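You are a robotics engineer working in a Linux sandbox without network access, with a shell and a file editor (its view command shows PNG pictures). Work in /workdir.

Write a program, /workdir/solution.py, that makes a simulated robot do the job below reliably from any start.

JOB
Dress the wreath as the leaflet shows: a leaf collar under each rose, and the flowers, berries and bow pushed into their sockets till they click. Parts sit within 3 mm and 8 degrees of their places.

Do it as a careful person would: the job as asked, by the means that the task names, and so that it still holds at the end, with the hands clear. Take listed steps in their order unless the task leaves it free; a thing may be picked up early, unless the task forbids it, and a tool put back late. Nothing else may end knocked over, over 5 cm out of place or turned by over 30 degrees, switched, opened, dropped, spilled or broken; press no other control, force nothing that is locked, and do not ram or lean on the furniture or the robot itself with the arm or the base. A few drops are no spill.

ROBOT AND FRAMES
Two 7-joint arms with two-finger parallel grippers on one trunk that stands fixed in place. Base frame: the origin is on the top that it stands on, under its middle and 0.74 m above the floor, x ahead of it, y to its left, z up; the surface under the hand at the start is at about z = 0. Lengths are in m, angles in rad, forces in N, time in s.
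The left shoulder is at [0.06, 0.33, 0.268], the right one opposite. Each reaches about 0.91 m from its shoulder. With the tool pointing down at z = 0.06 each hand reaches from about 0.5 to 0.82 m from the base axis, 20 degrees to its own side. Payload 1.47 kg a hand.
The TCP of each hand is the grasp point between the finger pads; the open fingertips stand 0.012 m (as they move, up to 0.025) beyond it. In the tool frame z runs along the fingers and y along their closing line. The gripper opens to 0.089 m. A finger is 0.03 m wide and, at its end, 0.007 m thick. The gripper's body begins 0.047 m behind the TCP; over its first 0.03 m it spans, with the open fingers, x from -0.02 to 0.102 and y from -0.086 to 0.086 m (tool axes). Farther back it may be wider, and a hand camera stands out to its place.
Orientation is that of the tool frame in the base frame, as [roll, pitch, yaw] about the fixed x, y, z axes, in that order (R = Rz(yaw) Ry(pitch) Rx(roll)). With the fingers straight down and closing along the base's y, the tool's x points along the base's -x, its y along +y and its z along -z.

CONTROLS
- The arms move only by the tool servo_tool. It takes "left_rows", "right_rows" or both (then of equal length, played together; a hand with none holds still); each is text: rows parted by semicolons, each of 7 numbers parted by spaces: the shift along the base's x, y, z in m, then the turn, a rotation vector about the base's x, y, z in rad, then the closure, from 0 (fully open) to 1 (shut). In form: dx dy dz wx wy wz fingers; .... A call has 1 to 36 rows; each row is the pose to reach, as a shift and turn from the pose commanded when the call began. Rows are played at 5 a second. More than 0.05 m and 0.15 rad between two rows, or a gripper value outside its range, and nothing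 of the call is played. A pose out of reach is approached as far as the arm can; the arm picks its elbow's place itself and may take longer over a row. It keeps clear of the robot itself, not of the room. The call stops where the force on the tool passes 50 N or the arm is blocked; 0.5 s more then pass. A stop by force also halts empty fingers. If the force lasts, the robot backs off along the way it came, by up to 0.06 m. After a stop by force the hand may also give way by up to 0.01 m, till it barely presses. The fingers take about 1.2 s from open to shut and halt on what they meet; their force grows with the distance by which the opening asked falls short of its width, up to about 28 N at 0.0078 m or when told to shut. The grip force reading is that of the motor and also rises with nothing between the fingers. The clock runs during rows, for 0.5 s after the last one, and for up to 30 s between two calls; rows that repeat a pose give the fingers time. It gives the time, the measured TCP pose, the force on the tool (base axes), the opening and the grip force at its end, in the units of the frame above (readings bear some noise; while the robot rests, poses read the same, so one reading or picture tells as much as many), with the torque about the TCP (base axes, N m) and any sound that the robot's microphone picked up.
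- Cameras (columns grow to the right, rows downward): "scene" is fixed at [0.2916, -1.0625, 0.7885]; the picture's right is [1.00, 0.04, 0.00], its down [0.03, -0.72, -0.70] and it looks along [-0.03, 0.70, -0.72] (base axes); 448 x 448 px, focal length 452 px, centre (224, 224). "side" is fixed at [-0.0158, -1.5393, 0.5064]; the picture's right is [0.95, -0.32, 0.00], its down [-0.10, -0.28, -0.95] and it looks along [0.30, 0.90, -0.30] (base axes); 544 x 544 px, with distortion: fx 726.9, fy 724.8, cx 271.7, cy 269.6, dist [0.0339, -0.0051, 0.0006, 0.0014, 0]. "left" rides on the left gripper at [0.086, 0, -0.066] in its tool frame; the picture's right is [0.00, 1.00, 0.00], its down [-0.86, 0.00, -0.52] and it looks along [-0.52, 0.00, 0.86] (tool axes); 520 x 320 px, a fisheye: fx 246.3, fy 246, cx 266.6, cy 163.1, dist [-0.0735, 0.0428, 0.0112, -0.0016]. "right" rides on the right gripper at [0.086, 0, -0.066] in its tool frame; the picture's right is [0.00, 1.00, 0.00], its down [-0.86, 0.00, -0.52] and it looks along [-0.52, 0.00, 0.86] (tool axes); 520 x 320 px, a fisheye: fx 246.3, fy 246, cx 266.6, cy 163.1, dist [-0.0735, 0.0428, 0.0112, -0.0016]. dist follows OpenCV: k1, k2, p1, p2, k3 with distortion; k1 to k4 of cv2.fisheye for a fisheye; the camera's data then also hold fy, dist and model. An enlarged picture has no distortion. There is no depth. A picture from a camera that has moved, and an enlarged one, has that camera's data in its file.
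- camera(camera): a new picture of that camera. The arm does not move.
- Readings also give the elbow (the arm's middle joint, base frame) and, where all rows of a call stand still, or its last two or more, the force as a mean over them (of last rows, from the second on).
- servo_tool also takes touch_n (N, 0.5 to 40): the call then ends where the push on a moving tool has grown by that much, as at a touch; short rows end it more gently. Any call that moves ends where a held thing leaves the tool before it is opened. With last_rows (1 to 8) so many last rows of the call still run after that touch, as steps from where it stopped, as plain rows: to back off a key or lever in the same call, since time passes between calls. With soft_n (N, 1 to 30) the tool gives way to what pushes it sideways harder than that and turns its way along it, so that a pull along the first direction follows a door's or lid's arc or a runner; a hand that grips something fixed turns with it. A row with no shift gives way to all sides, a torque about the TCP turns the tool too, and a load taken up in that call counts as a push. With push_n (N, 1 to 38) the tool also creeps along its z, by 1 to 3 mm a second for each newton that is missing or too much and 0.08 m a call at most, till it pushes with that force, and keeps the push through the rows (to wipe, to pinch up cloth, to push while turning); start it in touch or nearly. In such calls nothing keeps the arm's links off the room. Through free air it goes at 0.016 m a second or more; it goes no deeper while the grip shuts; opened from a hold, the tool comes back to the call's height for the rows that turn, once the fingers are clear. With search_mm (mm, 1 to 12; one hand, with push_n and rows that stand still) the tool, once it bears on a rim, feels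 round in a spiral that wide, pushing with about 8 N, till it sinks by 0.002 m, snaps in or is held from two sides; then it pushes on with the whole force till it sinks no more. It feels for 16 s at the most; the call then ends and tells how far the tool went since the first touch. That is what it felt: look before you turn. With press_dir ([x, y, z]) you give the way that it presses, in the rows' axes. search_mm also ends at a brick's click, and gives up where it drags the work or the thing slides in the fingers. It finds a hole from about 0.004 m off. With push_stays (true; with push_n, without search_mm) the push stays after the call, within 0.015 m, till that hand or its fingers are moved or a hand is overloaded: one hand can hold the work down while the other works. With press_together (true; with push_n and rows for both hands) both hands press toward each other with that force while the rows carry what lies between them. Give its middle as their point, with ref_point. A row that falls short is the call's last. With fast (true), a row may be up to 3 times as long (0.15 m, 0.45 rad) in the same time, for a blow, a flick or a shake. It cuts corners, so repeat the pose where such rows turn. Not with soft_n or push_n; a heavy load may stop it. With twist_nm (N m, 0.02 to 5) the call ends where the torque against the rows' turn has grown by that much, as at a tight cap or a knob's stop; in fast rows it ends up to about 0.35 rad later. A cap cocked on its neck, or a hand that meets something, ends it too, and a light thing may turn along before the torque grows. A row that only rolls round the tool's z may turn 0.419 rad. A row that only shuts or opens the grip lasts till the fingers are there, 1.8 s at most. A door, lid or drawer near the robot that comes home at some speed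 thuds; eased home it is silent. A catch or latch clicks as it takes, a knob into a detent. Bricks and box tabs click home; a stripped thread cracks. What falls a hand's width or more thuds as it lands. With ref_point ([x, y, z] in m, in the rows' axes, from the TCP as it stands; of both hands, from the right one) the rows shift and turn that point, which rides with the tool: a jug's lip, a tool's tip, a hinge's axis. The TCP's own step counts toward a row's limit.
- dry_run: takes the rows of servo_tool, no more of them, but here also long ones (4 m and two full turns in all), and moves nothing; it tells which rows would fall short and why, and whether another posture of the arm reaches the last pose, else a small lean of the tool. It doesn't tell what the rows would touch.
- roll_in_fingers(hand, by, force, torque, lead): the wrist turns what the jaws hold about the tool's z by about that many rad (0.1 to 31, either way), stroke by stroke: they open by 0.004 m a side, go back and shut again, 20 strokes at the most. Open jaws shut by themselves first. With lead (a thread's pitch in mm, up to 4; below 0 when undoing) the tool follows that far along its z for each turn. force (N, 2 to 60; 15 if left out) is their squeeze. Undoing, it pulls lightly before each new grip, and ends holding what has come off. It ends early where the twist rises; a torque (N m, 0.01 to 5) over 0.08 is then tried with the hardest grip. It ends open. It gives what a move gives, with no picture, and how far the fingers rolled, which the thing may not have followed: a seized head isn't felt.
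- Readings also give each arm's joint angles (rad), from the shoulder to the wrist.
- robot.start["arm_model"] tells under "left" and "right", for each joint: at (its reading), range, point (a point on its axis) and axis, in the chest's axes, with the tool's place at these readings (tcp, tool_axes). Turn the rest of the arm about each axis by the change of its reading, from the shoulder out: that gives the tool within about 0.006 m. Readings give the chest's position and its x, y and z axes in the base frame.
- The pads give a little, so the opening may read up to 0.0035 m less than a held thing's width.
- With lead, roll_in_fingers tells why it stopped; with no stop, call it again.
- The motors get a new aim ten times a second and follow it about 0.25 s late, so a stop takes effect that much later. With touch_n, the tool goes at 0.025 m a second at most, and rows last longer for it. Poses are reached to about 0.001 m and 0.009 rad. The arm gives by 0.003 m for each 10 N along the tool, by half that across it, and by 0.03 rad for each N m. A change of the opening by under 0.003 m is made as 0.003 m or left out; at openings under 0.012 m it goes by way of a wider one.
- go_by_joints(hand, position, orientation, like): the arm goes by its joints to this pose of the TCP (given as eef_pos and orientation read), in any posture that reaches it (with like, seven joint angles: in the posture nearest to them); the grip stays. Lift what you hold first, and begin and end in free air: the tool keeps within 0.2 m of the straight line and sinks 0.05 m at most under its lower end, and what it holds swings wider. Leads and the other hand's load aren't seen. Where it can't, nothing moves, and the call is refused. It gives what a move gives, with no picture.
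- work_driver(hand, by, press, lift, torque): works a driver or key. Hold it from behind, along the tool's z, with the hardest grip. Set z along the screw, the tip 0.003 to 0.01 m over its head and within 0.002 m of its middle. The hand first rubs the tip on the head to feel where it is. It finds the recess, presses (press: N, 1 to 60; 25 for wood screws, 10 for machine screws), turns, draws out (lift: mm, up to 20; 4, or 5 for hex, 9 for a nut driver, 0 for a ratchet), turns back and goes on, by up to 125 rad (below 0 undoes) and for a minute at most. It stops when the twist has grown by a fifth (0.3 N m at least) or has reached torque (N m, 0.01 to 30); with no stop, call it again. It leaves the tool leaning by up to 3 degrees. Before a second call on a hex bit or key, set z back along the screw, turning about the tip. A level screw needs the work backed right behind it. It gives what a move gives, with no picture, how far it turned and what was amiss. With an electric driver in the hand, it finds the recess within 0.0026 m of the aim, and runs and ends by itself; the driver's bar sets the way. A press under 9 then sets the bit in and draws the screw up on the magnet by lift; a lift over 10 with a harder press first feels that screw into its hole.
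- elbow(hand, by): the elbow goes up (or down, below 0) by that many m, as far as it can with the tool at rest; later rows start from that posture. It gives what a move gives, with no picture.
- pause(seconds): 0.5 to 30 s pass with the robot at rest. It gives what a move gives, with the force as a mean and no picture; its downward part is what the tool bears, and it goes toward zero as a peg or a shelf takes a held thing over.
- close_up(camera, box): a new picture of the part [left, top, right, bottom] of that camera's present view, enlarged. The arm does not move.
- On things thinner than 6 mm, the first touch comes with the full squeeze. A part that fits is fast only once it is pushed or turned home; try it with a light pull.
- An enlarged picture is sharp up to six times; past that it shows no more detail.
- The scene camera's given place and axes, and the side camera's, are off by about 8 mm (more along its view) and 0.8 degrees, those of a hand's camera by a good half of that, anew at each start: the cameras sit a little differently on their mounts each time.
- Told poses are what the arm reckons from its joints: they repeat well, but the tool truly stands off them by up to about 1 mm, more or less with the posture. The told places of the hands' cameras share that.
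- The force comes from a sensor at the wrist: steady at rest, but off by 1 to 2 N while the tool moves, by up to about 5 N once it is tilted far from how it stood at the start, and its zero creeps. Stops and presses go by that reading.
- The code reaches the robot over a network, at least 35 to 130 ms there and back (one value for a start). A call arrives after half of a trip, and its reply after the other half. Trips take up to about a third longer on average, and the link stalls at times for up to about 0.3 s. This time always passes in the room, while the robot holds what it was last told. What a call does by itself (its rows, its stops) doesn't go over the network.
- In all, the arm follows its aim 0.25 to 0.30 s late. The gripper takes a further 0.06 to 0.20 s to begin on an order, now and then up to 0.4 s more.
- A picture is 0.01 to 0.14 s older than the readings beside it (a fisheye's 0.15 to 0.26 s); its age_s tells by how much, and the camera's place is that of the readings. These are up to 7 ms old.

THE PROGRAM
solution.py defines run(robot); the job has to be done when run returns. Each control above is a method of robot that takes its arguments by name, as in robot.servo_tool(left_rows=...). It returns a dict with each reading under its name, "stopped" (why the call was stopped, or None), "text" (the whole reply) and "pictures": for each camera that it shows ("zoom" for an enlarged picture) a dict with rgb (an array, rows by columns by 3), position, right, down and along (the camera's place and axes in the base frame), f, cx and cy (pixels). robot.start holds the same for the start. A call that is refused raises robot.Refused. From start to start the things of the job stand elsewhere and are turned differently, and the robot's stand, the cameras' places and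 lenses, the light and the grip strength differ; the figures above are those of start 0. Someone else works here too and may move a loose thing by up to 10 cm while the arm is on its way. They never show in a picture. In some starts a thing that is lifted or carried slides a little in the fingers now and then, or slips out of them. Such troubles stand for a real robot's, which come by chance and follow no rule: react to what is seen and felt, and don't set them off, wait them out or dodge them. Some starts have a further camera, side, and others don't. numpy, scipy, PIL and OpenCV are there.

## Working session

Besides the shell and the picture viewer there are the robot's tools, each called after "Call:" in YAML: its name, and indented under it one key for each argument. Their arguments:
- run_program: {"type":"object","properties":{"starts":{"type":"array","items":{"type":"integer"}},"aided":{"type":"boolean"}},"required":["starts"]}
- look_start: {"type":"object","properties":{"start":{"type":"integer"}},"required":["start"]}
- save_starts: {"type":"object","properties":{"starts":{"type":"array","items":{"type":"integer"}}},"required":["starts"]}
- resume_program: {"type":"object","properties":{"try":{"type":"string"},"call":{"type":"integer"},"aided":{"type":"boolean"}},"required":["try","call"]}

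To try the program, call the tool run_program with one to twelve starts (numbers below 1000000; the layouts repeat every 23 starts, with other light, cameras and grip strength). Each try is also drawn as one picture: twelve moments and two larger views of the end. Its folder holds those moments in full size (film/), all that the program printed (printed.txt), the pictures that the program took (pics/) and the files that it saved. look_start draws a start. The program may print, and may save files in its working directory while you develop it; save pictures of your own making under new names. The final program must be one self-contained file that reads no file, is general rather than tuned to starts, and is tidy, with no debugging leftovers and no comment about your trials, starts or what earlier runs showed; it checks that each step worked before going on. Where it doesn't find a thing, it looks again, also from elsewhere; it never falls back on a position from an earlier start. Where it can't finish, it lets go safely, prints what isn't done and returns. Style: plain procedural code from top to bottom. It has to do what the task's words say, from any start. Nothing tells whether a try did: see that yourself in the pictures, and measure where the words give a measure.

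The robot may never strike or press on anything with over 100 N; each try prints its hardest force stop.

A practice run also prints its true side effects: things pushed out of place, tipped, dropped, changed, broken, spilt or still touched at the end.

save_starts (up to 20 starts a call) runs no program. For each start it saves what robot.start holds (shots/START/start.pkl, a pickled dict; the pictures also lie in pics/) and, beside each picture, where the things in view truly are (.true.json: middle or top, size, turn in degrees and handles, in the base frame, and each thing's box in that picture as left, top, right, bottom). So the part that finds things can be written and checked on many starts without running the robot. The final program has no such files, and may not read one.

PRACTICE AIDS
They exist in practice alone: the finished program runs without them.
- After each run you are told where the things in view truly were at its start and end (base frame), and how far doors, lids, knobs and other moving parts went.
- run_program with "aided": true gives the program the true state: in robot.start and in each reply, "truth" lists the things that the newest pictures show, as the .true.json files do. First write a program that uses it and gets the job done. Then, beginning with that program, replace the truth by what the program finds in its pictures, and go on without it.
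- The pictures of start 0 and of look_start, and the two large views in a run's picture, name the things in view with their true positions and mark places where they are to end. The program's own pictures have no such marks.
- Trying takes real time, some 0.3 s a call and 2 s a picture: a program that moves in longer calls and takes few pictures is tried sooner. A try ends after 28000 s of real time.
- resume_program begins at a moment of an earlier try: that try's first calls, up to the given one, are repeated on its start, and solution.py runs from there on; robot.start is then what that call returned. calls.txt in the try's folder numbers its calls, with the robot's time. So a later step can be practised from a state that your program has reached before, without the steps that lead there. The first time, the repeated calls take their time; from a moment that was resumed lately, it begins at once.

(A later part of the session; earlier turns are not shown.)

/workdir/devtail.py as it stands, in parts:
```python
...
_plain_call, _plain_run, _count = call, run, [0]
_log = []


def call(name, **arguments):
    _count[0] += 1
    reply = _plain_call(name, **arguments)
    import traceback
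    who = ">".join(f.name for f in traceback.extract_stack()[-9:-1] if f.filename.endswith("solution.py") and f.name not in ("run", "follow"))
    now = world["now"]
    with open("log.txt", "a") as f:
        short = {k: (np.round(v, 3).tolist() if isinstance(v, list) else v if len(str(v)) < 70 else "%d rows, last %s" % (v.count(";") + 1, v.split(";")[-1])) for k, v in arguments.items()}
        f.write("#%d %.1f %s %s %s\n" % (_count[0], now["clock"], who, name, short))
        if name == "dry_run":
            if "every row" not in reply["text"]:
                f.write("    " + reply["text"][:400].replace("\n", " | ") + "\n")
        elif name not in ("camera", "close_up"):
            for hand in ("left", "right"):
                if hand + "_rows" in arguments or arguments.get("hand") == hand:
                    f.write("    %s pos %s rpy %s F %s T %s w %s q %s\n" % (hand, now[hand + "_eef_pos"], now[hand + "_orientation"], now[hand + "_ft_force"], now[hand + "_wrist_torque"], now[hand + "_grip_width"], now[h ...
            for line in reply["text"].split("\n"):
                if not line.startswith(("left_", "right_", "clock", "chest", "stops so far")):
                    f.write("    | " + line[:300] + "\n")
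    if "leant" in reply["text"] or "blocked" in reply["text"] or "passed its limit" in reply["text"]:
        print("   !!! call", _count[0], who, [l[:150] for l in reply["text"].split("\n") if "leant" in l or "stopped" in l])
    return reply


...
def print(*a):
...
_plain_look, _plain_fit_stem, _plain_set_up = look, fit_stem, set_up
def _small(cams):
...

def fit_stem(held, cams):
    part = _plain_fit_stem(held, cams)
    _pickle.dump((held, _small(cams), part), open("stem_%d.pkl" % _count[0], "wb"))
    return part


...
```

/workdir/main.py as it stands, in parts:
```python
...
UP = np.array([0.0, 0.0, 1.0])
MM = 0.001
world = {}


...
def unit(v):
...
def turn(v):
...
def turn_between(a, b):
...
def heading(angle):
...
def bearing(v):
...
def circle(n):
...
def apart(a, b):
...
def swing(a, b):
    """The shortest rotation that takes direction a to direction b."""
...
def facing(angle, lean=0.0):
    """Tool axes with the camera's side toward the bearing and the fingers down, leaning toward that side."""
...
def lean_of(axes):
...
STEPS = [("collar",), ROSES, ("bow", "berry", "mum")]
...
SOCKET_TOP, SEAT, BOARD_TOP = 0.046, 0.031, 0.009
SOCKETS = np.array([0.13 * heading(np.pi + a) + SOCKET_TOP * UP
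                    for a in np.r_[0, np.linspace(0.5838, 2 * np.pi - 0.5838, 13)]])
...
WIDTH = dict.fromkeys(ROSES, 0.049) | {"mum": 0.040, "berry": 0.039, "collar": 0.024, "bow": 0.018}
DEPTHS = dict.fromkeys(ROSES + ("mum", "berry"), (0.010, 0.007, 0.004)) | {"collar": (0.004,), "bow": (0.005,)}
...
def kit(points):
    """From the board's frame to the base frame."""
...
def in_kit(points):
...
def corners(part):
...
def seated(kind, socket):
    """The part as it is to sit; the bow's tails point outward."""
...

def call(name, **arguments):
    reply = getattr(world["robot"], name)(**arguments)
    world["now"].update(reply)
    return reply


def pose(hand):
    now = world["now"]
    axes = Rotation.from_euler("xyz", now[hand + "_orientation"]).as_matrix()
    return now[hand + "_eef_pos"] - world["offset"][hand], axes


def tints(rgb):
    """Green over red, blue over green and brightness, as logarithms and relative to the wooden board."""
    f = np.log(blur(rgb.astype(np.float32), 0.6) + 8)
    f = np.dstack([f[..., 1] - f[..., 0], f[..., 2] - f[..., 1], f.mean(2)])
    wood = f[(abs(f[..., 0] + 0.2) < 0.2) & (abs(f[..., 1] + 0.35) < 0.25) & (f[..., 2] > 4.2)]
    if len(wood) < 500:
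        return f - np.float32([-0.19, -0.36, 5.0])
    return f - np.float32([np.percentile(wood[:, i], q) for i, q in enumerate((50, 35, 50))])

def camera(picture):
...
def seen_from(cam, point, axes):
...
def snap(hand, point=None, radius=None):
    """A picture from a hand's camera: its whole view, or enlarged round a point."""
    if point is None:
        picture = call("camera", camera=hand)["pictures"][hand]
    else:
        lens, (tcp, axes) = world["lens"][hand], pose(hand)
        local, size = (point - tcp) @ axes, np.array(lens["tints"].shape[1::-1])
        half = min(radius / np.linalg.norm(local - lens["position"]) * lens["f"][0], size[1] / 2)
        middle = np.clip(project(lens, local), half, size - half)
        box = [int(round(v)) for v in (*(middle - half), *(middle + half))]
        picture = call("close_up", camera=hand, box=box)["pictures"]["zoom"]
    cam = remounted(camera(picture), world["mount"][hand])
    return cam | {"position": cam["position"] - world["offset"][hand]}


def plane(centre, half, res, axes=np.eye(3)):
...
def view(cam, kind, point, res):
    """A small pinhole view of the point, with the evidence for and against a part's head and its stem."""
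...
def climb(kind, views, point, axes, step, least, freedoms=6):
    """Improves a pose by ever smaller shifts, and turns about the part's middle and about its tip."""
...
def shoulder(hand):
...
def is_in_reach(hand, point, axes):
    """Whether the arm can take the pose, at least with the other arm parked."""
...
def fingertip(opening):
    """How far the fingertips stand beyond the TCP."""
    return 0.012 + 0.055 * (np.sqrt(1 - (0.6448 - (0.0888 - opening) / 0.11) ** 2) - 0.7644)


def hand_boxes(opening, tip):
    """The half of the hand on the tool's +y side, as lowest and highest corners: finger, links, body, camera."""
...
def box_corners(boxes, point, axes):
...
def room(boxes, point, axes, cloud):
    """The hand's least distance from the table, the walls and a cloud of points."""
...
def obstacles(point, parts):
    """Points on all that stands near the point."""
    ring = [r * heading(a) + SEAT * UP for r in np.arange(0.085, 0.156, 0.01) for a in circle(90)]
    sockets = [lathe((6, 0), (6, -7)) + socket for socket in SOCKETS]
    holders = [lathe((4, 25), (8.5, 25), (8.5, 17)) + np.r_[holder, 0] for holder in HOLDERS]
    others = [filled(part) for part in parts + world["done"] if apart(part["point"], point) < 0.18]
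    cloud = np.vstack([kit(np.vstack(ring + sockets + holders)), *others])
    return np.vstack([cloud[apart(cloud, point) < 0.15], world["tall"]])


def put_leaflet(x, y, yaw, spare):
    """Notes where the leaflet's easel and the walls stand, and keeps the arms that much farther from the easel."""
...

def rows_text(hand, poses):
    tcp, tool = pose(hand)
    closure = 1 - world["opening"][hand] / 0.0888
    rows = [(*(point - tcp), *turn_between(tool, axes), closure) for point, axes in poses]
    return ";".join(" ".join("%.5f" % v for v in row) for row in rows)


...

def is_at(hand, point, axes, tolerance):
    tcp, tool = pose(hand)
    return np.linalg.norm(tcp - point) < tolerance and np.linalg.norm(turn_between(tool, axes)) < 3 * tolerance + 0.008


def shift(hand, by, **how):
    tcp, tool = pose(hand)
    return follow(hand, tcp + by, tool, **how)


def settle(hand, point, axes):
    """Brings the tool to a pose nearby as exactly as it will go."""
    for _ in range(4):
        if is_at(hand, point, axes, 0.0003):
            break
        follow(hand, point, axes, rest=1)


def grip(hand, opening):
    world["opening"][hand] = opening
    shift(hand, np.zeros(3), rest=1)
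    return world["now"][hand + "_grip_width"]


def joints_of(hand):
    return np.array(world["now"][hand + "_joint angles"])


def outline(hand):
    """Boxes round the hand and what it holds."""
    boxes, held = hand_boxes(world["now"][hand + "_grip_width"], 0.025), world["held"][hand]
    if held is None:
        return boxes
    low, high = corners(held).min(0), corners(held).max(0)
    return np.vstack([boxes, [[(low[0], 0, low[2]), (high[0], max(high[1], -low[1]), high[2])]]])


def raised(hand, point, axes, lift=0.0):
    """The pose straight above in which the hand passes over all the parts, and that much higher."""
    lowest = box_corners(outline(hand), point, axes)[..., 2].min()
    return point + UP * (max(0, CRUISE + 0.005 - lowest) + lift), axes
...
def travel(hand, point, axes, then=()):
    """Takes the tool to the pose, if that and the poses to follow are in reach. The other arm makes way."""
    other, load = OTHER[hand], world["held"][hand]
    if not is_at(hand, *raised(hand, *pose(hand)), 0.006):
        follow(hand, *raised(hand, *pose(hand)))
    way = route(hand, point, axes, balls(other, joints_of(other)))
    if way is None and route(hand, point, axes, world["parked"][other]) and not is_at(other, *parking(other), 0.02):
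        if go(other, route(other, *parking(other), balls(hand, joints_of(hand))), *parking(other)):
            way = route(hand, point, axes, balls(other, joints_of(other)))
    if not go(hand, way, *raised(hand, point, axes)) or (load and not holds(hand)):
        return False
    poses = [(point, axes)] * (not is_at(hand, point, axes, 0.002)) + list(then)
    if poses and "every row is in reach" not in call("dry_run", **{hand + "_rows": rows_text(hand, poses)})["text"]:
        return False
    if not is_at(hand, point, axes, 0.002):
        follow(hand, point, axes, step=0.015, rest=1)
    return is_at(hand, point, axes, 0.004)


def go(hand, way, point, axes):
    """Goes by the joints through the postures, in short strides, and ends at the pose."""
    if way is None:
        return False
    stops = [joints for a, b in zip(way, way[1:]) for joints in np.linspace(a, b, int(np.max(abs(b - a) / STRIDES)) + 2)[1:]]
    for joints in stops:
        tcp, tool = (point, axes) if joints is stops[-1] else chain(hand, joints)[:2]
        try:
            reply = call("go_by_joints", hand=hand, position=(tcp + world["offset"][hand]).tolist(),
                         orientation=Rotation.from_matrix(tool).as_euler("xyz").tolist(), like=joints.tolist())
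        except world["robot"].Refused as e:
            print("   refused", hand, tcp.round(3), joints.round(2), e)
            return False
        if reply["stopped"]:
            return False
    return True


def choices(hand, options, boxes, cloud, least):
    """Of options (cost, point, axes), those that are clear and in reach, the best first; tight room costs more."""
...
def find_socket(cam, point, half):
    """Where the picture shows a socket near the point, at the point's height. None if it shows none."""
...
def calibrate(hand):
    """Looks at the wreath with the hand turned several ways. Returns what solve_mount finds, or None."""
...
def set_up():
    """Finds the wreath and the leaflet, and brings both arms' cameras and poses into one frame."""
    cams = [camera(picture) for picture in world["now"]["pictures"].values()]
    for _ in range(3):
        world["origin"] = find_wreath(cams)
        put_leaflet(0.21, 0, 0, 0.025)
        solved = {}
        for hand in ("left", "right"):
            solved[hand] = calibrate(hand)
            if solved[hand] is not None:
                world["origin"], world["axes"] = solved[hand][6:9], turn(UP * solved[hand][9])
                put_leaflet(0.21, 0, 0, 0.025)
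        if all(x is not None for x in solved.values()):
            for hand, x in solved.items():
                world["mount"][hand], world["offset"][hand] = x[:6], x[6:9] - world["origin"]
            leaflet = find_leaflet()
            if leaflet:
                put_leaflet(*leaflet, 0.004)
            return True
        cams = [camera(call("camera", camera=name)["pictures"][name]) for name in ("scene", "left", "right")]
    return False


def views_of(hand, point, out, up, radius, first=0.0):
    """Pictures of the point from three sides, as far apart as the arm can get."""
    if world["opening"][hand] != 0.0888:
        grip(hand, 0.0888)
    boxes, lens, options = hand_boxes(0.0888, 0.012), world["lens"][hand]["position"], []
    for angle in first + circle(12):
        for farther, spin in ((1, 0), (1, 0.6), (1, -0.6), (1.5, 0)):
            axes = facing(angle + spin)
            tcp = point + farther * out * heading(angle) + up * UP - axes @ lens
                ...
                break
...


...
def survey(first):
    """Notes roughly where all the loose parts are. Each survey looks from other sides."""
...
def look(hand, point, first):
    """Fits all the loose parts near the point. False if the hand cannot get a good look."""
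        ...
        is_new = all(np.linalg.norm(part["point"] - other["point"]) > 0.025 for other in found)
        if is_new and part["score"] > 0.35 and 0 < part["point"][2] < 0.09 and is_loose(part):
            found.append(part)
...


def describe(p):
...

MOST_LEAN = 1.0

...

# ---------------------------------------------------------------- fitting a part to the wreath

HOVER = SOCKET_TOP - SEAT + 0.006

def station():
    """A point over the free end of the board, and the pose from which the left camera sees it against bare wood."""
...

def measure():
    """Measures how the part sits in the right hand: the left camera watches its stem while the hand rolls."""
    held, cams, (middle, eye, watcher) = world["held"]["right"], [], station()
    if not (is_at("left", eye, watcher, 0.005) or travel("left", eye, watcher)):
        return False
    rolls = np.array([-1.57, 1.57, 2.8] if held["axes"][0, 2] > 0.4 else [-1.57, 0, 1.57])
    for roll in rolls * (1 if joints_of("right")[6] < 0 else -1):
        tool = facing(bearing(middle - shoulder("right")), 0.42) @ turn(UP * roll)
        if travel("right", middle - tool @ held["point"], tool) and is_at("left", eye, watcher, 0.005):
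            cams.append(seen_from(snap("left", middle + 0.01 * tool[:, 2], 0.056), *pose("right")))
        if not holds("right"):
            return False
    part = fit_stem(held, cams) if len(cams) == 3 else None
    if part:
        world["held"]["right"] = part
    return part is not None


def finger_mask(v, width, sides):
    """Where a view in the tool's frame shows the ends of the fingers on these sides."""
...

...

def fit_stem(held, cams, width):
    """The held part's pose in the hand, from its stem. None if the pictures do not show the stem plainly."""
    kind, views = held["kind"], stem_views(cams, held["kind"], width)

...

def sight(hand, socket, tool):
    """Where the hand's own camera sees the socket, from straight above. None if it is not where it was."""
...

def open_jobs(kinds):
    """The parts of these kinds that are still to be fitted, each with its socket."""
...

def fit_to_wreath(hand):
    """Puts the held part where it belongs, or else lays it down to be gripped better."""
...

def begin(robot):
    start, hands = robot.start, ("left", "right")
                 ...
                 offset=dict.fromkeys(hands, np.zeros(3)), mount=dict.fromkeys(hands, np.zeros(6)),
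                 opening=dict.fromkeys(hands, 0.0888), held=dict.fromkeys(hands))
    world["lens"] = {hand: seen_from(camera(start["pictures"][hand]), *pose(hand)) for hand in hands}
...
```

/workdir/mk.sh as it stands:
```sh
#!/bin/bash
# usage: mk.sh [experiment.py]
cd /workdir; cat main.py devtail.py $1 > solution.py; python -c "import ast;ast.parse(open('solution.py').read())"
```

```bash
cd /workdir && awk '/^#343 /,/^#382 /' runs/020_start15/log.txt | grep -v "joints allow\|| moved" | sed -E 's/dress>do_step>//; s/fit_to_wreath>//; s/ q \[.*//; s/rpy \[[^]]*\] //' | cut -c1-200 | tail -42; echo; awk '/^#300 /,/^#308 /' runs/020_start3/log.txt | grep -v "joints allow\|| moved" | sed -E 's/dress>do_step>//; s/fit_to_wreath>//; s/ q \[.*//; s/rpy \[[^]]*\] //' | cut -c1-200
```

```text
#364 483.6 insert>settle servo_tool {'right_rows': '2 rows, last 0.00016 0.00018 0.00054 -0.00071 -0.00166 0.00442 1.00000'}
    right pos [0.45, -0.2938, 0.0972] F [0.3, 0.0, 0.1] T [0.0, 0.04, 0.0] w 0.0485
#365 484.5 insert>settle servo_tool {'right_rows': '2 rows, last 0.00016 0.00008 -0.00026 -0.00070 -0.00166 -0.00658 1.00000'}
    right pos [0.4512, -0.2936, 0.0972] F [0.0, 0.0, 0.2] T [0.0, -0.02, 0.01] w 0.0485
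#366 485.5 insert>settle servo_tool {'right_rows': '2 rows, last -0.00104 -0.00012 -0.00026 -0.00071 -0.00166 0.00342 1.00000'}
    right pos [0.4501, -0.294, 0.0971] F [0.4, 0.0, 0.0] T [0.01, 0.04, 0.01] w 0.0485
#367 489.0 insert>shift servo_tool {'right_rows': '15 rows, last 0.00000 0.00000 -0.02166 0.00000 0.00000 0.00000 1.00000', 'touch_n': 4}
    right pos [0.4497, -0.2936, 0.0789] F [-0.3, 0.2, 1.1] T [-0.02, 0.03, 0.0] w 0.0485
    | stopped in row 15 (right hand): the force on the tool changed by as much as was asked; the commanded pose now lies on the row's line, as far along as the tool got
  >>>    probe 0 -1 height 3.0 [-0.3, 0.2, 1.1] [-0.02, 0.03, 0.0]
#368 490.8 insert>shift servo_tool {'right_rows': '8 rows, last 0.00000 0.00000 -0.00700 0.00000 0.00000 0.00000 1.00000', 'touch_n': 10}
    right pos [0.4492, -0.2937, 0.0773] F [-0.4, 0.0, -1.8] T [-0.07, -0.05, 0.0] w 0.0485
    | heard: snap
    | stopped in row 6 (right hand): the force on the tool changed by as much as was asked; the commanded pose now lies on the row's line, as far along as the tool got
  >>>    push 10 height 1.4 [-0.4, 0.0, -1.8] True
#369 492.2 let_go>grip>shift servo_tool {'right_rows': '2 rows, last 0.00000 0.00000 0.00000 0.00000 0.00000 0.00000 0.32432'}
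    right pos [0.4493, -0.2938, 0.0782] F [0.2, 0.0, -0.1] T [0.0, 0.01, 0.0] w 0.06
#370 493.7 let_go servo_tool {'right_rows': '4 rows, last 0.00074 -0.00030 0.05500 0.00000 0.00000 0.00000 0.32432'}
    right pos [0.45, -0.2935, 0.1332] F [0.0, -0.2, -0.2] T [0.03, -0.02, 0.0] w 0.06
  >>> cream in socket 6 at 494 s
  >>> cream [ 240.6 -563.8   34. ] 0deg 0.72 0
#371 495.3 look>look>views_of>grip>shift servo_tool {'right_rows': '2 rows, last 0.00000 0.00000 0.00000 0.00000 0.00000 0.00000 0.00000'}
    right pos [0.45, -0.2935, 0.1332] F [-0.1, 0.0, -0.1] T [0.0, -0.05, 0.0] w 0.0887
#372 497.1 look>look>views_of>travel>go go_by_joints {'hand': 'right', 'position': [0.24, -0.51, 0.154], 'orientation': [3.142, 0.0, 1.571], 'like': [-0.785, -0.705, 0.0, 2.86, -0.0, 0.987, -2.356]}
    right pos [0.24, -0.5102, 0.1535] F [0.1, 0.1, -0.2] T [0.0, 0.01, -0.01] w 0.0887
#373 497.1 look>look>views_of>snap close_up {'camera': 'right', 'box': [130, 48, 402, 320]}
#374 500.2 look>look>views_of>travel>go go_by_joints {'hand': 'right', 'position': [0.287, -0.59, 0.154], 'orientation': [3.142, 0.0, -0.524], 'like': [-0.853, -0.32, 0.0, 2.592, 0.0, 0.87, -0.33]}
    right pos [0.288, -0.5902, 0.1541] F [0.4, 0.0, -0.2] T [0.0, 0.04, 0.01] w 0.0887
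#375 500.2 look>look>views_of>snap close_up {'camera': 'right', 'box': [131, 49, 402, 320]}
#376 503.2 look>look>views_of>travel>go go_by_joints {'hand': 'right', 'position': [0.194, -0.591, 0.154], 'orientation': [-3.142, 0.0, -2.618], 'like': [-1.096, -0.526, 0.0, 2.751, -0.0, 0.917, 1.522
    right pos [0.1942, -0.591, 0.1546] F [0.2, -0.3, 0.0] T [0.06, 0.01, 0.0] w 0.0887
#377 503.2 look>look>views_of>snap close_up {'camera': 'right', 'box': [131, 49, 402, 320]}
  >>>    look right ['cream [ 237.4 -554.6   41.3] 1deg 0.96', 'pink [ 349.  -485.6   40.8] 8deg 0.63', 'mum [ 162.1 -486.4   34. ] 6deg 0.98', 'bow [ 145.5 -578.2   33.7] 37deg 0.88']
#378 505.9 pick>travel>go go_by_joints {'hand': 'right', 'position': [0.237, -0.555, 0.115], 'orientation': [-3.142, 0.0, -2.618], 'like': [-0.902, -0.464, 0.0, 2.835, -0.0, 0.77, 1.716]}
    right pos [0.2379, -0.5543, 0.1144] F [0.4, -0.3, -0.2] T [0.05, 0.03, 0.01] w 0.0887
#379 505.9 pick>travel dry_run {'right_rows': '2 rows, last -0.00046 -0.00025 -0.06044 0.00138 0.00079 0.00201 0.00000'}
#380 506.9 pick>travel servo_tool {'right_rows': '2 rows, last -0.00046 -0.00025 -0.00544 0.00138 0.00079 0.00201 0.00000'}
    right pos [0.2372, -0.5545, 0.1093] F [0.2, -0.3, -0.1] T [0.06, 0.01, 0.01] w 0.0887
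  >>>    grasp lean 0 askew 1 room 9.0 [-0.908, -0.447, 0.005, 2.843, 0.002, 0.745, 1.716]
#381 508.4 pick>grip>shift servo_tool {'right_rows': '2 rows, last 0.00000 0.00000 0.00000 0.00000 0.00000 0.00000 0.31306'}
    right pos [0.2372, -0.5544, 0.1093] F [0.4, -0.4, -0.3] T [0.06, 0.03, 0.0] w 0.0607
#382 508.4 pick>is_still_there>snap close_up {'camera': 'right', 'box': [157, 62, 373, 278]}

#300 462.8 insert>settle servo_tool {'right_rows': '2 rows, last -0.00049 -0.00027 0.00060 -0.00246 0.00508 0.00485 1.00000'}
    right pos [0.4462, -0.2911, 0.1038] F [-0.4, -0.9, 0.4] T [0.12, -0.04, 0.06] w 0.0473
#301 463.9 insert>settle servo_tool {'right_rows': '2 rows, last 0.00021 0.00033 -0.00070 -0.00161 -0.00398 -0.00360 1.00000'}
    right pos [0.4467, -0.2906, 0.1023] F [-0.4, -0.4, 0.0] T [0.05, -0.05, 0.05] w 0.0473
#302 464.9 insert>settle servo_tool {'right_rows': '2 rows, last -0.00029 -0.00017 0.00080 0.00246 0.00171 -0.00055 1.00000'}
    right pos [0.4469, -0.2907, 0.1035] F [-0.4, -0.7, 0.1] T [0.09, -0.05, 0.04] w 0.0473
#303 466.0 insert>settle servo_tool {'right_rows': '2 rows, last -0.00049 -0.00007 -0.00040 0.00246 0.00171 -0.00055 1.00000'}
    right pos [0.4457, -0.2907, 0.1037] F [-0.4, -0.6, 0.2] T [0.07, -0.04, 0.05] w 0.0473
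#304 469.8 insert>shift servo_tool {'right_rows': '15 rows, last 0.00000 0.00000 -0.02210 0.00000 0.00000 0.00000 1.00000', 'touch_n': 4}
    right pos [0.446, -0.2903, 0.0844] F [-0.6, -0.7, 1.8] T [0.08, 0.03, 0.04] w 0.0473
    | stopped in row 15 (right hand): the force on the tool changed by as much as was asked; the commanded pose now lies on the row's line, as far along as the tool got
  >>>    probe 0 0 height 2.3 [-0.6, -0.7, 1.8] [0.08, 0.03, 0.04]
#305 472.1 insert>shift servo_tool {'right_rows': '8 rows, last 0.00000 0.00000 -0.00700 0.00000 0.00000 0.00000 1.00000', 'touch_n': 10}
    right pos [0.4456, -0.2901, 0.0826] F [-0.8, -0.3, -0.5] T [0.08, -0.26, 0.03] w 0.0473
    | heard: snap
    | stopped in row 8 (right hand): the force on the tool changed by as much as was asked; the commanded pose now lies on the row's line, as far along as the tool got
  >>>    push 10 height 0.5 [-0.8, -0.3, -0.5] True
#306 473.6 let_go>grip>shift servo_tool {'right_rows': '2 rows, last 0.00000 0.00000 0.00000 0.00000 0.00000 0.00000 0.32432'}
    right pos [0.4459, -0.2902, 0.0826] F [-0.1, -0.9, 0.4] T [0.12, 0.0, 0.05] w 0.06
#307 475.0 let_go servo_tool {'right_rows': '4 rows, last -0.01196 0.00791 0.05500 0.00000 0.00000 0.00000 0.32432'}
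    right pos [0.4337, -0.2828, 0.1385] F [0.0, -0.4, 0.2] T [0.04, 0.02, 0.02] w 0.06
  >>> cream in socket 6 at 475 s
  >>> cream [ 215.3 -558.    34. ] 0deg 0.60 0
#308 476.7 look>look>views_of>grip>shift servo_tool {'right_rows': '2 rows, last 0.00000 0.00000 0.00000 0.00000 0.00000 0.00000 0.00000'}
```

```bash
cd /workdir && cat > t_land.py <<'E'
import re,numpy as np,sys
np.set_printoptions(precision=2,suppress=True,linewidth=150)
for s in (0,1,3,15):
    L=open(f'runs/020_start{s}/log.txt').read().split('\n')
    cmd=None; seqs=[]; 
    for i,l in enumerate(L):
        if not l.startswith('#'): continue
        if 'go_by_joints' in l and "'right'" in l:
            cmd=np.array(eval(re.search(r"'position': (\[.*?\])",l).group(1))); seqs.append([])
        elif 'servo_tool' in l and 'right_rows' in l and cmd is not None:
            d=np.array(list(map(float,re.search(r"last (.*?)'",l).group(1).split()))) if 'last' in l else np.array(list(map(float,re.search(r"rows': '(.*?)'",l).group(1).split())))
            if any('stopped' in x for x in L[i+1:i+4] if x.startswith('    |')) and not L[i+2].startswith('#'): cmd=None; continue
            cmd=cmd+d[:3]; pos=np.array(eval(re.search(r'pos (\[.*?\])',L[i+1]).group(1)))
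            seqs[-1].append((l.split()[2].split('>')[-1],d[:3]*1000,(pos-cmd)*1000))
    S=[q for q in seqs if sum(a[0]=='settle' for a in q)>=3]
    E=np.array([np.r_[a[2],b[2],b[1]] for q in S for a,b in zip(q,q[1:]) if b[0]=='settle'])
    print(s,len(E),'sd',E[:,3:6].std(0),'sd of change',(E[:,3:6]-E[:,:3]).std(0),'corr with step',[round(np.corrcoef(E[:,3+k]-E[:,k],E[:,6+k])[0,1],2) for k in range(3)])
    if s==1:
        for q in S[:4]:
            for a in q: print('  ',*a)
            print()
    G=np.array([b[2]-a[2] for q in seqs for a,b in zip(q,q[1:]) if not b[1].any()]); print('  still calls change sd',G.std(0))
E
python t_land.py
```

```text
0 102 sd [0.46 0.58 0.49] sd of change [0.41 0.41 0.5 ] corr with step [np.float64(0.37), np.float64(0.41), np.float64(0.42)]
  still calls change sd [0.12 0.2  0.21]
1 182 sd [0.44 0.44 0.43] sd of change [0.43 0.45 0.45] corr with step [np.float64(0.4), np.float64(0.41), np.float64(0.61)]
   travel [ -0.36   0.64 -19.67] [-0.04  0.36  0.27]
   shift [0. 0. 0.] [-0.54 -0.04  0.37]
   pick [  0.38  -0.44 -55.67] [-0.62 -0.2  -0.46]
   settle [0.08 0.16 0.83] [-0.4  -0.06  0.41]
   settle [-0.22 -0.14 -0.87] [-0.18  0.08 -0.02]
   settle [-0.22 -0.14  0.43] [-0.06  0.12 -0.35]
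   settle [-0.12 -0.04  0.33] [0.26 0.26 0.32]
   shift [0. 0. 0.] [0.26 0.36 0.22]
   shift [0. 0. 0.] [0.26 0.26 0.22]
   let_go [-0.02  0.48 55.  ] [0.18 0.48 0.12]
   shift [0. 0. 0.] [-0.02  0.08 -0.18]
   travel [ 0.    0.   20.27] [-0.02  0.48  0.15]

   travel [  0.54  -0.08 -18.7 ] [ 0.16 -0.52 -0.2 ]
   shift [0. 0. 0.] [ 0.26 -0.32 -0.2 ]
   pick [ -0.56   0.42 -55.1 ] [ 0.22 -0.14  0.3 ]
   settle [ 0.04 -0.18 -0.5 ] [ 0.18 -0.16 -0.5 ]
   settle [0.04 0.02 0.8 ] [ 0.04 -0.38 -0.3 ]
   settle [ 0.14  0.22 -0.2 ] [ 0.  -0.6 -0.2]
   settle [ 0.04  0.22 -0.1 ] [ 0.46 -0.22  0.1 ]
   shift [0. 0. 0.] [ 0.46 -0.22  0.1 ]
   shift [ 0.  0. 30.] [-0.04 -0.02  0.4 ]
   travel [ 0.    0.   49.75] [-0.24 -0.62  0.75]

   travel [  0.16  -0.96 -38.69] [0.14 0.16 0.09]
   settle [-0.64  1.04  0.31] [-0.02 -0.38  0.78]
   settle [ 0.16  0.54 -0.69] [ 0.42 -0.02  0.27]
   settle [-0.44 -0.36  0.51] [0.06 0.94 0.76]
   settle [ 0.36 -0.96 -0.49] [-0.2   0.4   0.35]
   shift [  0.     0.   -21.09] [0.1  0.5  0.34]
   shift [0. 0. 0.] [0.1  0.5  0.34]
   let_go [-0.03 -0.26 55.  ] [-0.37  0.46  0.24]
   shift [0. 0. 0.] [0.13 0.06 0.24]

   travel [  0.02  -0.45 -19.41] [ 0.08 -0.45  0.21]
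   shift [0. 0. 0.] [ 0.18 -0.45  0.11]
   pick [ -0.35  -0.01 -55.21] [ 0.13  0.26 -0.48]
   settle [ 0.05 -0.71  0.59] [ 0.28 -0.43  0.03]
   settle [-0.15  0.69 -0.51] [0.23 0.38 0.64]
   settle [ 0.05 -0.81 -0.61] [ 0.78 -0.61 -0.05]
   settle [-0.55  0.99  0.69] [ 0.83 -0.2   0.46]
   shift [0. 0. 0.] [ 0.83 -0.2   0.36]
   shift [ 0.  0. 30.] [ 0.63 -0.4   0.16]
   travel [ 0.   0.  51.3] [ 0.43 -0.9  -0.34]

  still calls change sd [0.22 0.21 0.21]
3 230 sd [0.5  0.45 0.42] sd of change [0.42 0.46 0.44] corr with step [np.float64(0.43), np.float64(0.51), np.float64(0.43)]
  still calls change sd [0.18 0.18 0.28]
15 171 sd [0.5  0.51 0.7 ] sd of change [0.45 0.43 0.46] corr with step [np.float64(0.36), np.float64(0.4), np.float64(0.43)]
  still calls change sd [0.24 0.21 0.28]
```

```bash
cd /workdir && ls runs/020_start15/film | head -20; python - <<'E'
import cv2,glob,numpy as np
f=sorted(glob.glob('runs/020_start15/film/*')); f=[x for x in f if x.endswith(('png','jpg'))]
a,b=cv2.imread(f[0]),cv2.imread(f[11]); print(a.shape,b.shape,f[0],f[11])
g=lambda x:cv2.cvtColor(x,cv2.COLOR_BGR2GRAY)
o=np.dstack([g(a),g(b),g(b)]); cv2.imwrite('v/m.png',cv2.resize(o,None,fx=2.5,fy=2.5,interpolation=cv2.INTER_CUBIC)[200:,200:1100])
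E
```

```text
00_0s.png
01_50s.png
02_126s.png
03_197s.png
04_375s.png
05_576s.png
06_794s.png
07_980s.png
08_1338s.png
09_1648s.png
10_2132s.png
11_2279s.png
(400, 640, 3) (400, 640, 3) runs/020_start15/film/00_0s.png runs/020_start15/film/11_2279s.png
```

View /workdir/v/m.png

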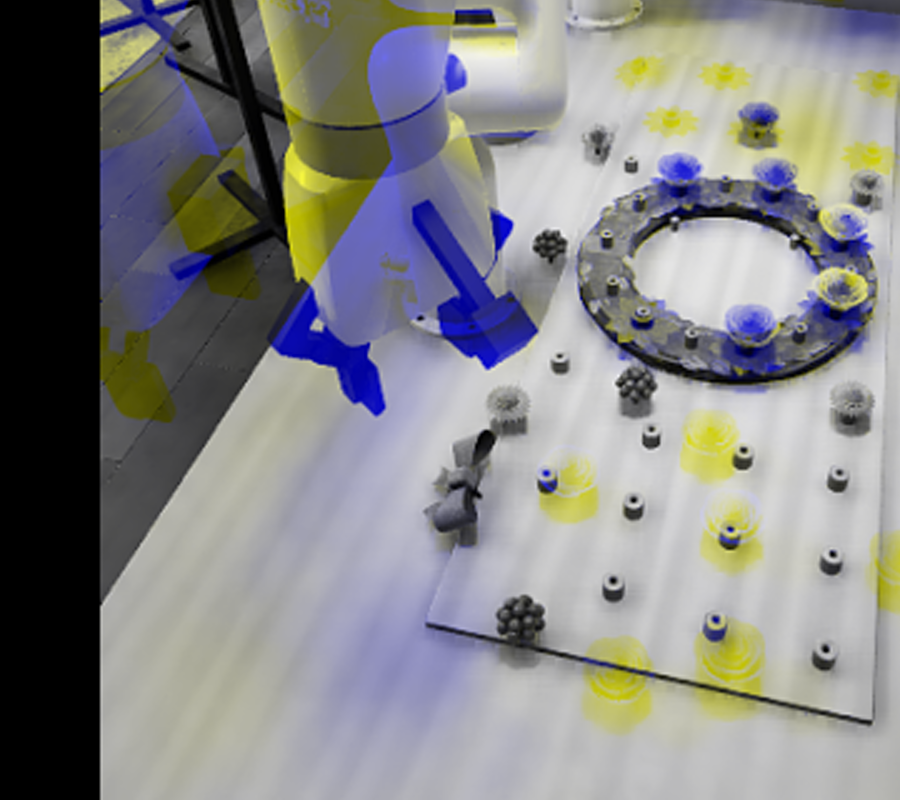

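```bash
cd /workdir && cp main.py old_main2.py
python - <<'E'
s=open('main.py').read()
def rep(a,b,n=1):
    global s
    assert s.count(a)>=1,a
    s=s.replace(a,b) if n==0 else s.replace(a,b,n)
def between(a,b,new):
    global s
    i=s.index(a); j=s.index(b,i); s=s[:i]+new+s[j:]

rep('MM = 0.001\n','MM = 0.001\nOPEN = 0.0888\n')
rep('(0.6448 - (0.0888 - opening)','(0.6448 - (OPEN - opening)')
between('def call(name','def pose(hand)','''def call(name, **arguments):
    """Calls the robot, keeps its readings, and notes where a part leaves the fingers."""
    reply = getattr(world["robot"], name)(**arguments)
    world["now"].update(reply)
    for hand, held in world["held"].items():
        if held and (f"({hand} hand): the held thing left" in reply["text"] or width_of(hand) < 0.001):
            print("   lost the", held["kind"], pose(hand)[0].round(3))
            world["held"][hand], world["fallen"] = None, (held["kind"], pose(hand)[0])
    return reply


def holds(hand):
    return world["held"][hand] is not None


def width_of(hand):
    return world["now"][hand + "_grip_width"]


''')
rep('''enlarged round a point."""
''','''enlarged round a point."""
    call("pause", seconds=0.5)
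''')
rep('np.arange(0.085, 0.156, 0.01)','np.linspace(0.08, 0.156, 9)')
between('def rows_text(','def joints_of(','''def is_at(hand, point, axes, tolerance):
    tcp, tool = pose(hand)
    return np.linalg.norm(tcp - point) < tolerance and np.linalg.norm(turn_between(tool, axes)) < 3 * tolerance + 0.008


def aim(hand):
    """The pose last commanded. The tool lands a little off it by chance, so moves are reckoned from it."""
    return world["aim"][hand] if is_at(hand, *world["aim"][hand], 0.002) else pose(hand)


def rows_text(hand, poses):
    tcp, tool = aim(hand)
    rows = [(*(point - tcp), *turn_between(tool, axes), 1 - world["opening"][hand] / OPEN) for point, axes in poses]
    return ";".join(" ".join("%.5f" % v for v in row) for row in rows)


def follow(hand, point, axes, step=0.025, rest=0, **how):
    """Moves the tool a short way in a straight line. Returns the robot's reply."""
    tcp, tool = aim(hand)
    spin = turn_between(tool, axes)
    n = min(int(max(np.linalg.norm(point - tcp) / step, np.linalg.norm(spin) / 0.1)) + 1, 36 - rest)
    path = [(tcp + (point - tcp) * t, turn(spin * t) @ tool) for t in np.arange(1, n + 1) / n]
    reply = call("servo_tool", **{hand + "_rows": rows_text(hand, path + path[-1:] * rest)}, **how)
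    way = unit(point - tcp + 1e-9)
    world["aim"][hand] = tcp + way * ((pose(hand)[0] - tcp) @ way) if reply["stopped"] else point, axes
    return reply


def shift(hand, by, **how):
    tcp, tool = aim(hand)
    return follow(hand, tcp + by, tool, **how)


def grip(hand, opening):
    world["opening"][hand] = opening
    shift(hand, np.zeros(3), rest=1)
    return width_of(hand)


def open_wide(hand):
    """Takes the empty fingers out of their camera's view."""
    if world["opening"][hand] != OPEN:
        world["opening"][hand] = OPEN
        follow(hand, *raised(hand, *aim(hand)), rest=2)


''')
rep('hand_boxes(world["now"][hand + "_grip_width"], 0.025)','hand_boxes(max(width_of(hand), world["opening"][hand]), 0.025)')
rep('''    if not is_at(hand, *raised(hand, *pose(hand)), 0.006):
        follow(hand, *raised(hand, *pose(hand)))
''','''    if not is_at(hand, *raised(hand, *aim(hand)), 0.006):
        follow(hand, *raised(hand, *aim(hand)))
    if load and not holds(hand):
        return False
''')
rep('''        follow(hand, point, axes, step=0.015, rest=1)
    return is_at(hand, point, axes, 0.004)''','''        follow(hand, point, axes, step=0.015, rest=1)
    return is_at(hand, point, axes, 0.004) and world["held"][hand] is load''')
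rep('''        if reply["stopped"]:
            return False
    return True
''','''        world["aim"][hand] = tcp, tool
        if reply["stopped"]:
            return False
    return True
''')
between('''        solved = {}
        for hand in ("left", "right"):''','''            for hand, x in solved.items():''','''        for hand in ("left", "right"):
            x = solved[hand] if hand in solved else calibrate(hand)
            if x is not None:
                solved[hand], world["origin"], world["axes"] = x, x[6:9], turn(UP * x[9])
                put_leaflet(0.21, 0, 0, 0.025)
        if len(solved) == 2:
''')
rep('''    cams = [camera(picture) for picture in world["now"]["pictures"].values()]
    for _ in range(3):''','''    cams, solved = [camera(picture) for picture in world["now"]["pictures"].values()], {}
    for _ in range(4):''')
rep('''    if world["opening"][hand] != 0.0888:
        grip(hand, 0.0888)
    boxes, lens, options = hand_boxes(0.0888, 0.012)''','''    open_wide(hand)
    boxes, lens, options = hand_boxes(OPEN, 0.012)''')
rep('0 < part["point"][2] < 0.09','0 < part["point"][2] < 0.11')

between('MOST_LEAN = 1.0','# ---------------------------------------------------------------- fitting a part to the wreath','''# How far the tool may lean with its camera above it and with its camera under it, and at a socket.
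MOST_LEAN, LEAST_LEAN, SOCKET_LEAN = 1.1, -0.63, 0.9


def boxes_for(width):
    return hand_boxes(width + 0.012, fingertip(width))


def backed_off(point, axes):
    return point + axes[:, 2] * 0.055 / axes[2, 2]


def gripped(part, tcp, tool):
    """The part in the tool's frame once the fingers have centred it."""
    return {"kind": part["kind"], "point": (part["point"] - tcp) @ tool * [1, 0, 1], "axes": tool.T @ part["axes"]}


def tool_for(held, point, axes):
    """The tool's pose that puts the held part at a pose."""
    tool = axes @ held["axes"].T
    return point - tool @ held["point"], tool


def insertions(hand, held, socket, least):
    """The tool's poses, clear and in reach, at which the held part is home in the socket."""
    kind, seat = held["kind"], seated(held["kind"], socket)
    if lean_of(held["axes"].T) > SOCKET_LEAN:
        return iter(())
    options = [(0, *tool_for(held, seat["point"], seat["axes"] @ turn(UP * spin)))
               for spin in circle(1 if kind == "bow" else 36)]
    return choices(hand, options, boxes_for(WIDTH[kind]), obstacles(seat["point"], world["parts"]), least)


def will_fit(hand, held, socket):
    """Whether the hand can serve the socket with this grip, with room and reach to spare."""
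    spare = 0.015 * unit((kit(SOCKETS[socket]) - shoulder(hand)) * [1, 1, 0])
    return any(is_in_reach(hand, point + spare, tool) and is_in_reach(hand, point - spare, tool)
               for point, tool in insertions(hand, held, socket, 0.003))


def grasps(hand, part, socket):
    """Ways to grip a part across its axis. Those that serve the socket cost least, then those that right it most."""
    kind, axes, options, serves = part["kind"], part["axes"], [], {}
    if kind != "bow":
        axes = swing(UP, axes[:, 2]) @ turn(UP * (bearing(axes[:, 2]) + np.pi / 2))
    for spin in circle(2 if kind == "bow" else 24):
        for askew in (0, 0.2, -0.2) if kind == "collar" else np.arange(-18, 18) * np.pi / 18:
            tool, key = axes @ facing(spin + np.pi / 2, askew), (askew, spin * (kind == "bow"))
            if lean_of(tool) > MOST_LEAN:
                continue
            depths = np.array(DEPTHS[kind]) - 0.015 * abs(askew) * (kind == "collar")
            points = [part["point"] - (fingertip(WIDTH[kind]) - depth) * tool[:, 2] for depth in depths]
            if key not in serves:
                serves[key] = socket is not None and will_fit(hand, gripped(part, points[0], tool), socket)
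            cost = abs(askew) if serves[key] else 2 + 2 * max(0.1 * abs(askew), askew - MOST_LEAN, LEAST_LEAN - askew)
            cost += 0.5 * lean_of(tool) + 0.5 * max(0, lean_of(tool) - 0.5) + 0.7 * abs(tool[2, 1])
            for rank, point in enumerate(points):
                for side in (0,) if kind == "bow" else (0, 0.006, -0.006):
                    options.append((cost + 0.15 * rank + 30 * abs(side), point + side * tool[:, 0], tool))
    return options


def let_go(hand, width):
    """Opens just enough and draws the fingers back along themselves."""
    world["held"][hand] = None
    grip(hand, min(max(width, width_of(hand)) + 0.011, OPEN))
    tcp, tool = aim(hand)
    follow(hand, backed_off(tcp, tool), tool, step=0.015)


def is_still_there(hand, part):
    views = [view(snap(hand, part["point"], 0.07), part["kind"], part["point"], 0.5 * MM)]
    score, point, _ = climb(part["kind"], views, part["point"], part["axes"], 0.002, 0.0002, 2)
    print("   check", round(score, 2), ((point - part["point"]) * 1000).round(1))
    return score > 0.25 and apart(point, part["point"]) < 0.005


def pick(hand, part, socket, least):
    """Picks the part up for the socket. None if the hand has no way to it, else whether it worked."""
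    width, others = WIDTH[part["kind"]], [other for other in world["parts"] if other is not part]
    ways = choices(hand, grasps(hand, part, socket), boxes_for(width), obstacles(part["point"], others), least)
    for point, axes in itertools.islice(ways, 25):
        if travel(hand, backed_off(point, axes), axes, [(point, axes)]):
            break
    else:
        return None
    print("   grasp lean %.0f askew %.0f room %.1f" % (np.degrees(lean_of(axes)), np.degrees(lean_of(part["axes"].T @ axes)), 1000 * room(boxes_for(width), point, axes, obstacles(part["point"], others))))
    grip(hand, width + 0.012)
    if not is_still_there(hand, part):
        return False
    follow(hand, point, axes, step=0.005, touch_n=4)
    print("   reached", ((pose(hand)[0] - point) * 1000).round(1))
    if not is_at(hand, point, axes, 0.003) or not 0.6 < grip(hand, 0.0) / width < 1.2:
        print("   no grip", width_of(hand))
        let_go(hand, width)
        return False
    print("   width", width_of(hand), world["now"][hand + "_ft_force"])
    world["held"][hand], world["parts"] = gripped(part, *pose(hand)), others
    shift(hand, 0.03 * UP, step=0.01)
    return True


def lay_down(hand):
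    """Puts the held part on a free place of the board, as nearly upright as the hand can lean."""
    held, boxes, options = world["held"][hand], boxes_for(width_of(hand)), []
    places = kit(plane(np.array([0, 0.29, BOARD_TOP]), (0.1, 0.06), 0.02).reshape(-1, 3))
    space = np.min([apart(places, part["point"]) for part in world["parts"]] + [np.full(len(places), 0.12)], 0)
    place = places[np.argmax(space - 0.05 * apart(places, kit([0, 0.27, 0])))]
    for lean, sideways in itertools.product(np.arange(-1.1, 1.11, 0.1), (0, 0.15, -0.15, 0.4, -0.4, 0.7, -0.7)):
        tool = facing(0, lean) @ turn([sideways, 0, 0])
        part_low, hand_low = (corners(held) @ tool[2]).min(), box_corners(boxes, 0, tool)[..., 2].min()
        low = min(part_low, hand_low - 0.004)
        cost = np.arccos(np.clip(tool[2] @ held["axes"][:, 2], -1, 1)) + 40 * (part_low - low) + 0.1 * abs(sideways)
        if lean_of(tool) < MOST_LEAN + 0.01 and part_low - low < 0.025:
            for turned in (turn(UP * spin) @ tool for spin in circle(24)):
                options.append((cost, place - turned @ held["point"] * [1, 1, 0] - low * UP, turned))
    for point, tool in itertools.islice(choices(hand, options, boxes, obstacles(place, world["parts"]), 0.002), 100):
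        if travel(hand, point + 0.03 * UP, tool, [(point, tool)]):
            follow(hand, point - 0.003 * UP, tool, step=0.003, touch_n=3)
            print("   laid down, lean %.0f, tilt %.0f, height %.1f" % (np.degrees(lean_of(tool)), np.degrees(np.arccos(np.clip(tool[2] @ held["axes"][:, 2], -1, 1))), 1000 * (pose(hand)[0] - point)[2]))
            let_go(hand, WIDTH[held["kind"]])
            world["fallen"] = held["kind"], place
        if not holds(hand):
            break


''')

rep('HOVER = SOCKET_TOP - SEAT + 0.006','HOVER = SOCKET_TOP - SEAT + 0.005')
between('def measure():','def finger_mask(','''def measure():
    """Measures how the part sits in the right hand: the left camera watches its stem while the hand rolls."""
    held, cams, (middle, eye, watcher) = world["held"]["right"], [], station()
    open_wide("left")
    if not (is_at("left", eye, watcher, 0.005) or travel("left", eye, watcher)):
        return False
    rolls = np.array([-1.57, 1.57, 2.8] if held["axes"][0, 2] > 0.1 else [-1.57, 0, 1.57])
    for roll in rolls * (1 if joints_of("right")[6] < 0 else -1):
        tool = facing(bearing(middle - shoulder("right")), 0.42) @ turn(UP * roll)
        if not (holds("right") and travel("right", middle - tool @ held["point"], tool)):
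            return False
        cams.append(seen_from(snap("left", middle + 0.01 * tool[:, 2], 0.056), *pose("right")))
    part = fit_stem(held, cams, width_of("right")) if holds("right") else None
    if part:
        world["held"]["right"] = part
    return part is not None


''')
between('def sight(hand','def open_jobs(','''def sight(hand, socket):
    """How far off its place the hand's own camera sees the socket, from straight above. None if it sees none."""
    top, tools = kit(SOCKETS[socket]), [facing(angle) for angle in circle(8)]
    if not holds(hand):
        open_wide(hand)
    options = [(0, top + 0.115 * UP - 0.07 * tool[:, 0], tool) for tool in tools]
    for point, tool in itertools.islice(choices(hand, options, outline(hand), world["tall"], 0.01), 3):
        found = find_socket(snap(hand, top, 0.035), top, 0.012) if travel(hand, point, tool) else None
        print("   sight", socket, None if found is None else ((found - top) * 1000).round(1))
        if found is not None:
            return found - top
    return None


def insert(hand, home, tool):
    """Lowers the held part from above its socket to the pose home. True if it went on, or clicked in."""
    kind = world["held"][hand]["kind"]
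    for aside in [np.zeros(3)] + [0.0015 * heading(n * np.pi / 3) for n in (0, 2, 4, 1, 3, 5)]:
        if aside.any():
            follow(hand, home + aside + HOVER * UP, tool)
        said = follow(hand, home + aside - 0.0005 * UP, tool, step=0.0015, touch_n=4)["text"]
        height = (pose(hand)[0] - home)[2]
        print("   probe", (aside[:2] * 1000).round(1), "height %.1f" % (1000 * height))
        if height < 0.009 or not holds(hand):
            break
    for push in (10, 16, 24):
        if kind != "collar" and height < 0.009 and holds(hand) and "snap" not in said:
            said = follow(hand, home + aside - 0.009 * UP, tool, step=0.001, touch_n=push)["text"]
            print("   push", push, "height %.1f" % (1000 * (pose(hand)[0] - home)[2]), "snap" in said)
    if "snap" in said or (kind == "collar" and height < 0.009 and holds(hand)):
        return True
    shift(hand, 0.025 * UP, step=0.005)
    return False


def turn_back(hand, socket, offset):
    """The wreath lies loose between its pegs. By the part just clicked in, takes it back to where it lay."""
    arm = (kit(SOCKETS[socket]) - world["origin"]) * [1, 1, 0]
    back, (tcp, tool) = turn(np.cross(offset, arm) / (arm @ arm)), aim(hand)
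    stem = kit(SOCKETS[socket]) + offset
    follow(hand, stem - offset + back @ (tcp - stem), back @ tool, step=0.001, touch_n=10)


def fit_to_wreath(hand, socket, offset):
    """Puts the held part in its socket, which was seen this far off its place. True if it is home."""
    kind, width = world["held"][hand]["kind"], width_of(hand)
    for attempt in range(1 if kind == "collar" else 3):
        if not (holds(hand) and any(insertions(hand, world["held"][hand], socket, 0))):
            return False
        if kind != "collar" and not measure():
            return False
        offset = sight(hand, socket) if attempt else offset
        if offset is None or not holds(hand):
            return False
        for point, tool in itertools.islice(insertions(hand, world["held"][hand], socket, 0.001), 12):
            home = point + offset
            if travel(hand, home + HOVER * UP, tool, [(home, tool), backed_off(home, tool)]) or not holds(hand):
                break
        else:
            return False
        print("   socket", socket, "lean %.0f" % np.degrees(lean_of(tool)))
        if holds(hand) and abs(width_of(hand) - width) < 0.005 and insert(hand, home, tool):
            if kind != "collar" and np.linalg.norm(offset) > 0.0015:
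                turn_back(hand, socket, offset)
            let_go(hand, WIDTH[kind])
            return True
    return False


''')
rep('[(home, tool), backed_off(home, tool)]','[(home, tool), (backed_off(home, tool), tool)]')
between('def fit_to_wreath(hand):','def begin(robot)','''def fetch(hand, part, failures):
    """Tries to bring the part to its socket. None if the hand has no way to it, else whether it got hold of it."""
    kind = part["kind"]
    socket = (max if hand == "left" else min)(socket for _, socket in open_jobs([kind]))
    offset = sight(hand, socket) if hand == "right" or kind == "collar" else None
    if not look(hand, part["point"], 0.25 * failures):
        return None
    near = [other for other in world["parts"] if other["kind"] == kind and apart(other["point"], part["point"]) < 0.04]
    if not near:
        return False
    part = min(near, key=lambda other: apart(other["point"], part["point"]))
    picked = pick(hand, part, None if offset is None else socket, 0.0015 - 0.001 * failures)
    if picked and offset is not None and fit_to_wreath(hand, socket, offset):
        world["done"].append(seated(kind, socket))
        world["fallen"] = None
        print("%s in socket %d at %.0f s" % (kind, socket, world["now"]["clock"]))
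    elif holds(hand):
        lay_down(hand)
    return picked


def do_step(step):
    """Fits all the parts of the kinds that make one step of the leaflet. True if none is left."""
    tried, surveys = [], 0

    def failures(part):
        return sum(apart(part["point"], point) < 0.03 for point in tried)

    def rank(part):
        return (part["score"] < 2, part["score"] < 0.55, failures(part), kinds.index(part["kind"]),
                apart(part["point"], kit([0, 0.15, 0])))

    for _ in range(20 + 4 * len(open_jobs(step))):
        kinds = [kind for kind, _ in open_jobs(step)]
        if not kinds or any(world["held"].values()):
            break
        if world["fallen"]:
            kind, point = world["fallen"]
            world["parts"].append({"kind": kind, "point": np.r_[point[:2], 0.03], "axes": np.eye(3), "score": 2})
            world["fallen"] = None
        wanted = [part for part in world["parts"] if part["kind"] in kinds and failures(part) < 4]
        if not wanted:
            surveys += 1
            if surveys > 4:
                break
            survey(0.7 * surveys)
            continue
        part = min(wanted, key=rank)
        print(describe(part), failures(part))
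        far = part["kind"] == "collar" and in_kit(part["point"])[1] > 0.36
        for hand in ("left", "right") if far else ("right", "left"):
            picked = fetch(hand, part, failures(part))
            if picked is not None:
                break
        if not picked:
            tried.append(part["point"])
            part["score"] = min(part["score"], 1)
    return not open_jobs(step)


''')
rep('opening=dict.fromkeys(hands, 0.0888), held=dict.fromkeys(hands))','opening=dict.fromkeys(hands, OPEN), held=dict.fromkeys(hands), fallen=None)\n    world["aim"] = {hand: pose(hand) for hand in hands}')
open('main.py','w').write(s)

s=open('devtail.py').read()
rep('''def fit_stem(held, cams):
    part = _plain_fit_stem(held, cams)
    _pickle.dump((held, _small(cams), part), open''','''def fit_stem(held, cams, width):
    part = _plain_fit_stem(held, cams, width)
    _pickle.dump((held, _small(cams), part, width), open''')
rep('''    _count[0] += 1
''','''    _count[0] += 1
    if world["now"]["clock"] > _CAP[0]:
        raise _TimeUp()
''')
rep('_log = []\n','''_CAP = [2600]


class _TimeUp(Exception):
    pass


def run(robot):
    try:
        _plain_run(robot)
    except _TimeUp:
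        print("left over at the dev cap", [job for step in STEPS for job in open_jobs(step)])
''')
rep('elif name not in ("camera", "close_up"):','elif name not in ("camera", "close_up", "pause"):')
rep('if not line.startswith(("left_", "right_", "clock", "chest", "stops so far")):','if not line.startswith(("left_", "right_", "clock", "chest", "stops so far", "left joints", "right joints")):')
open('devtail.py','w').write(s)
E
grep -n "0.0888\|settle" main.py; ./mk.sh; df -h /workdir | tail -1; du -sh runs
```

```text
21:OPEN = 0.0888
/dev/vda        252G  4.5G   77G   6% /
2.5G	runs
```

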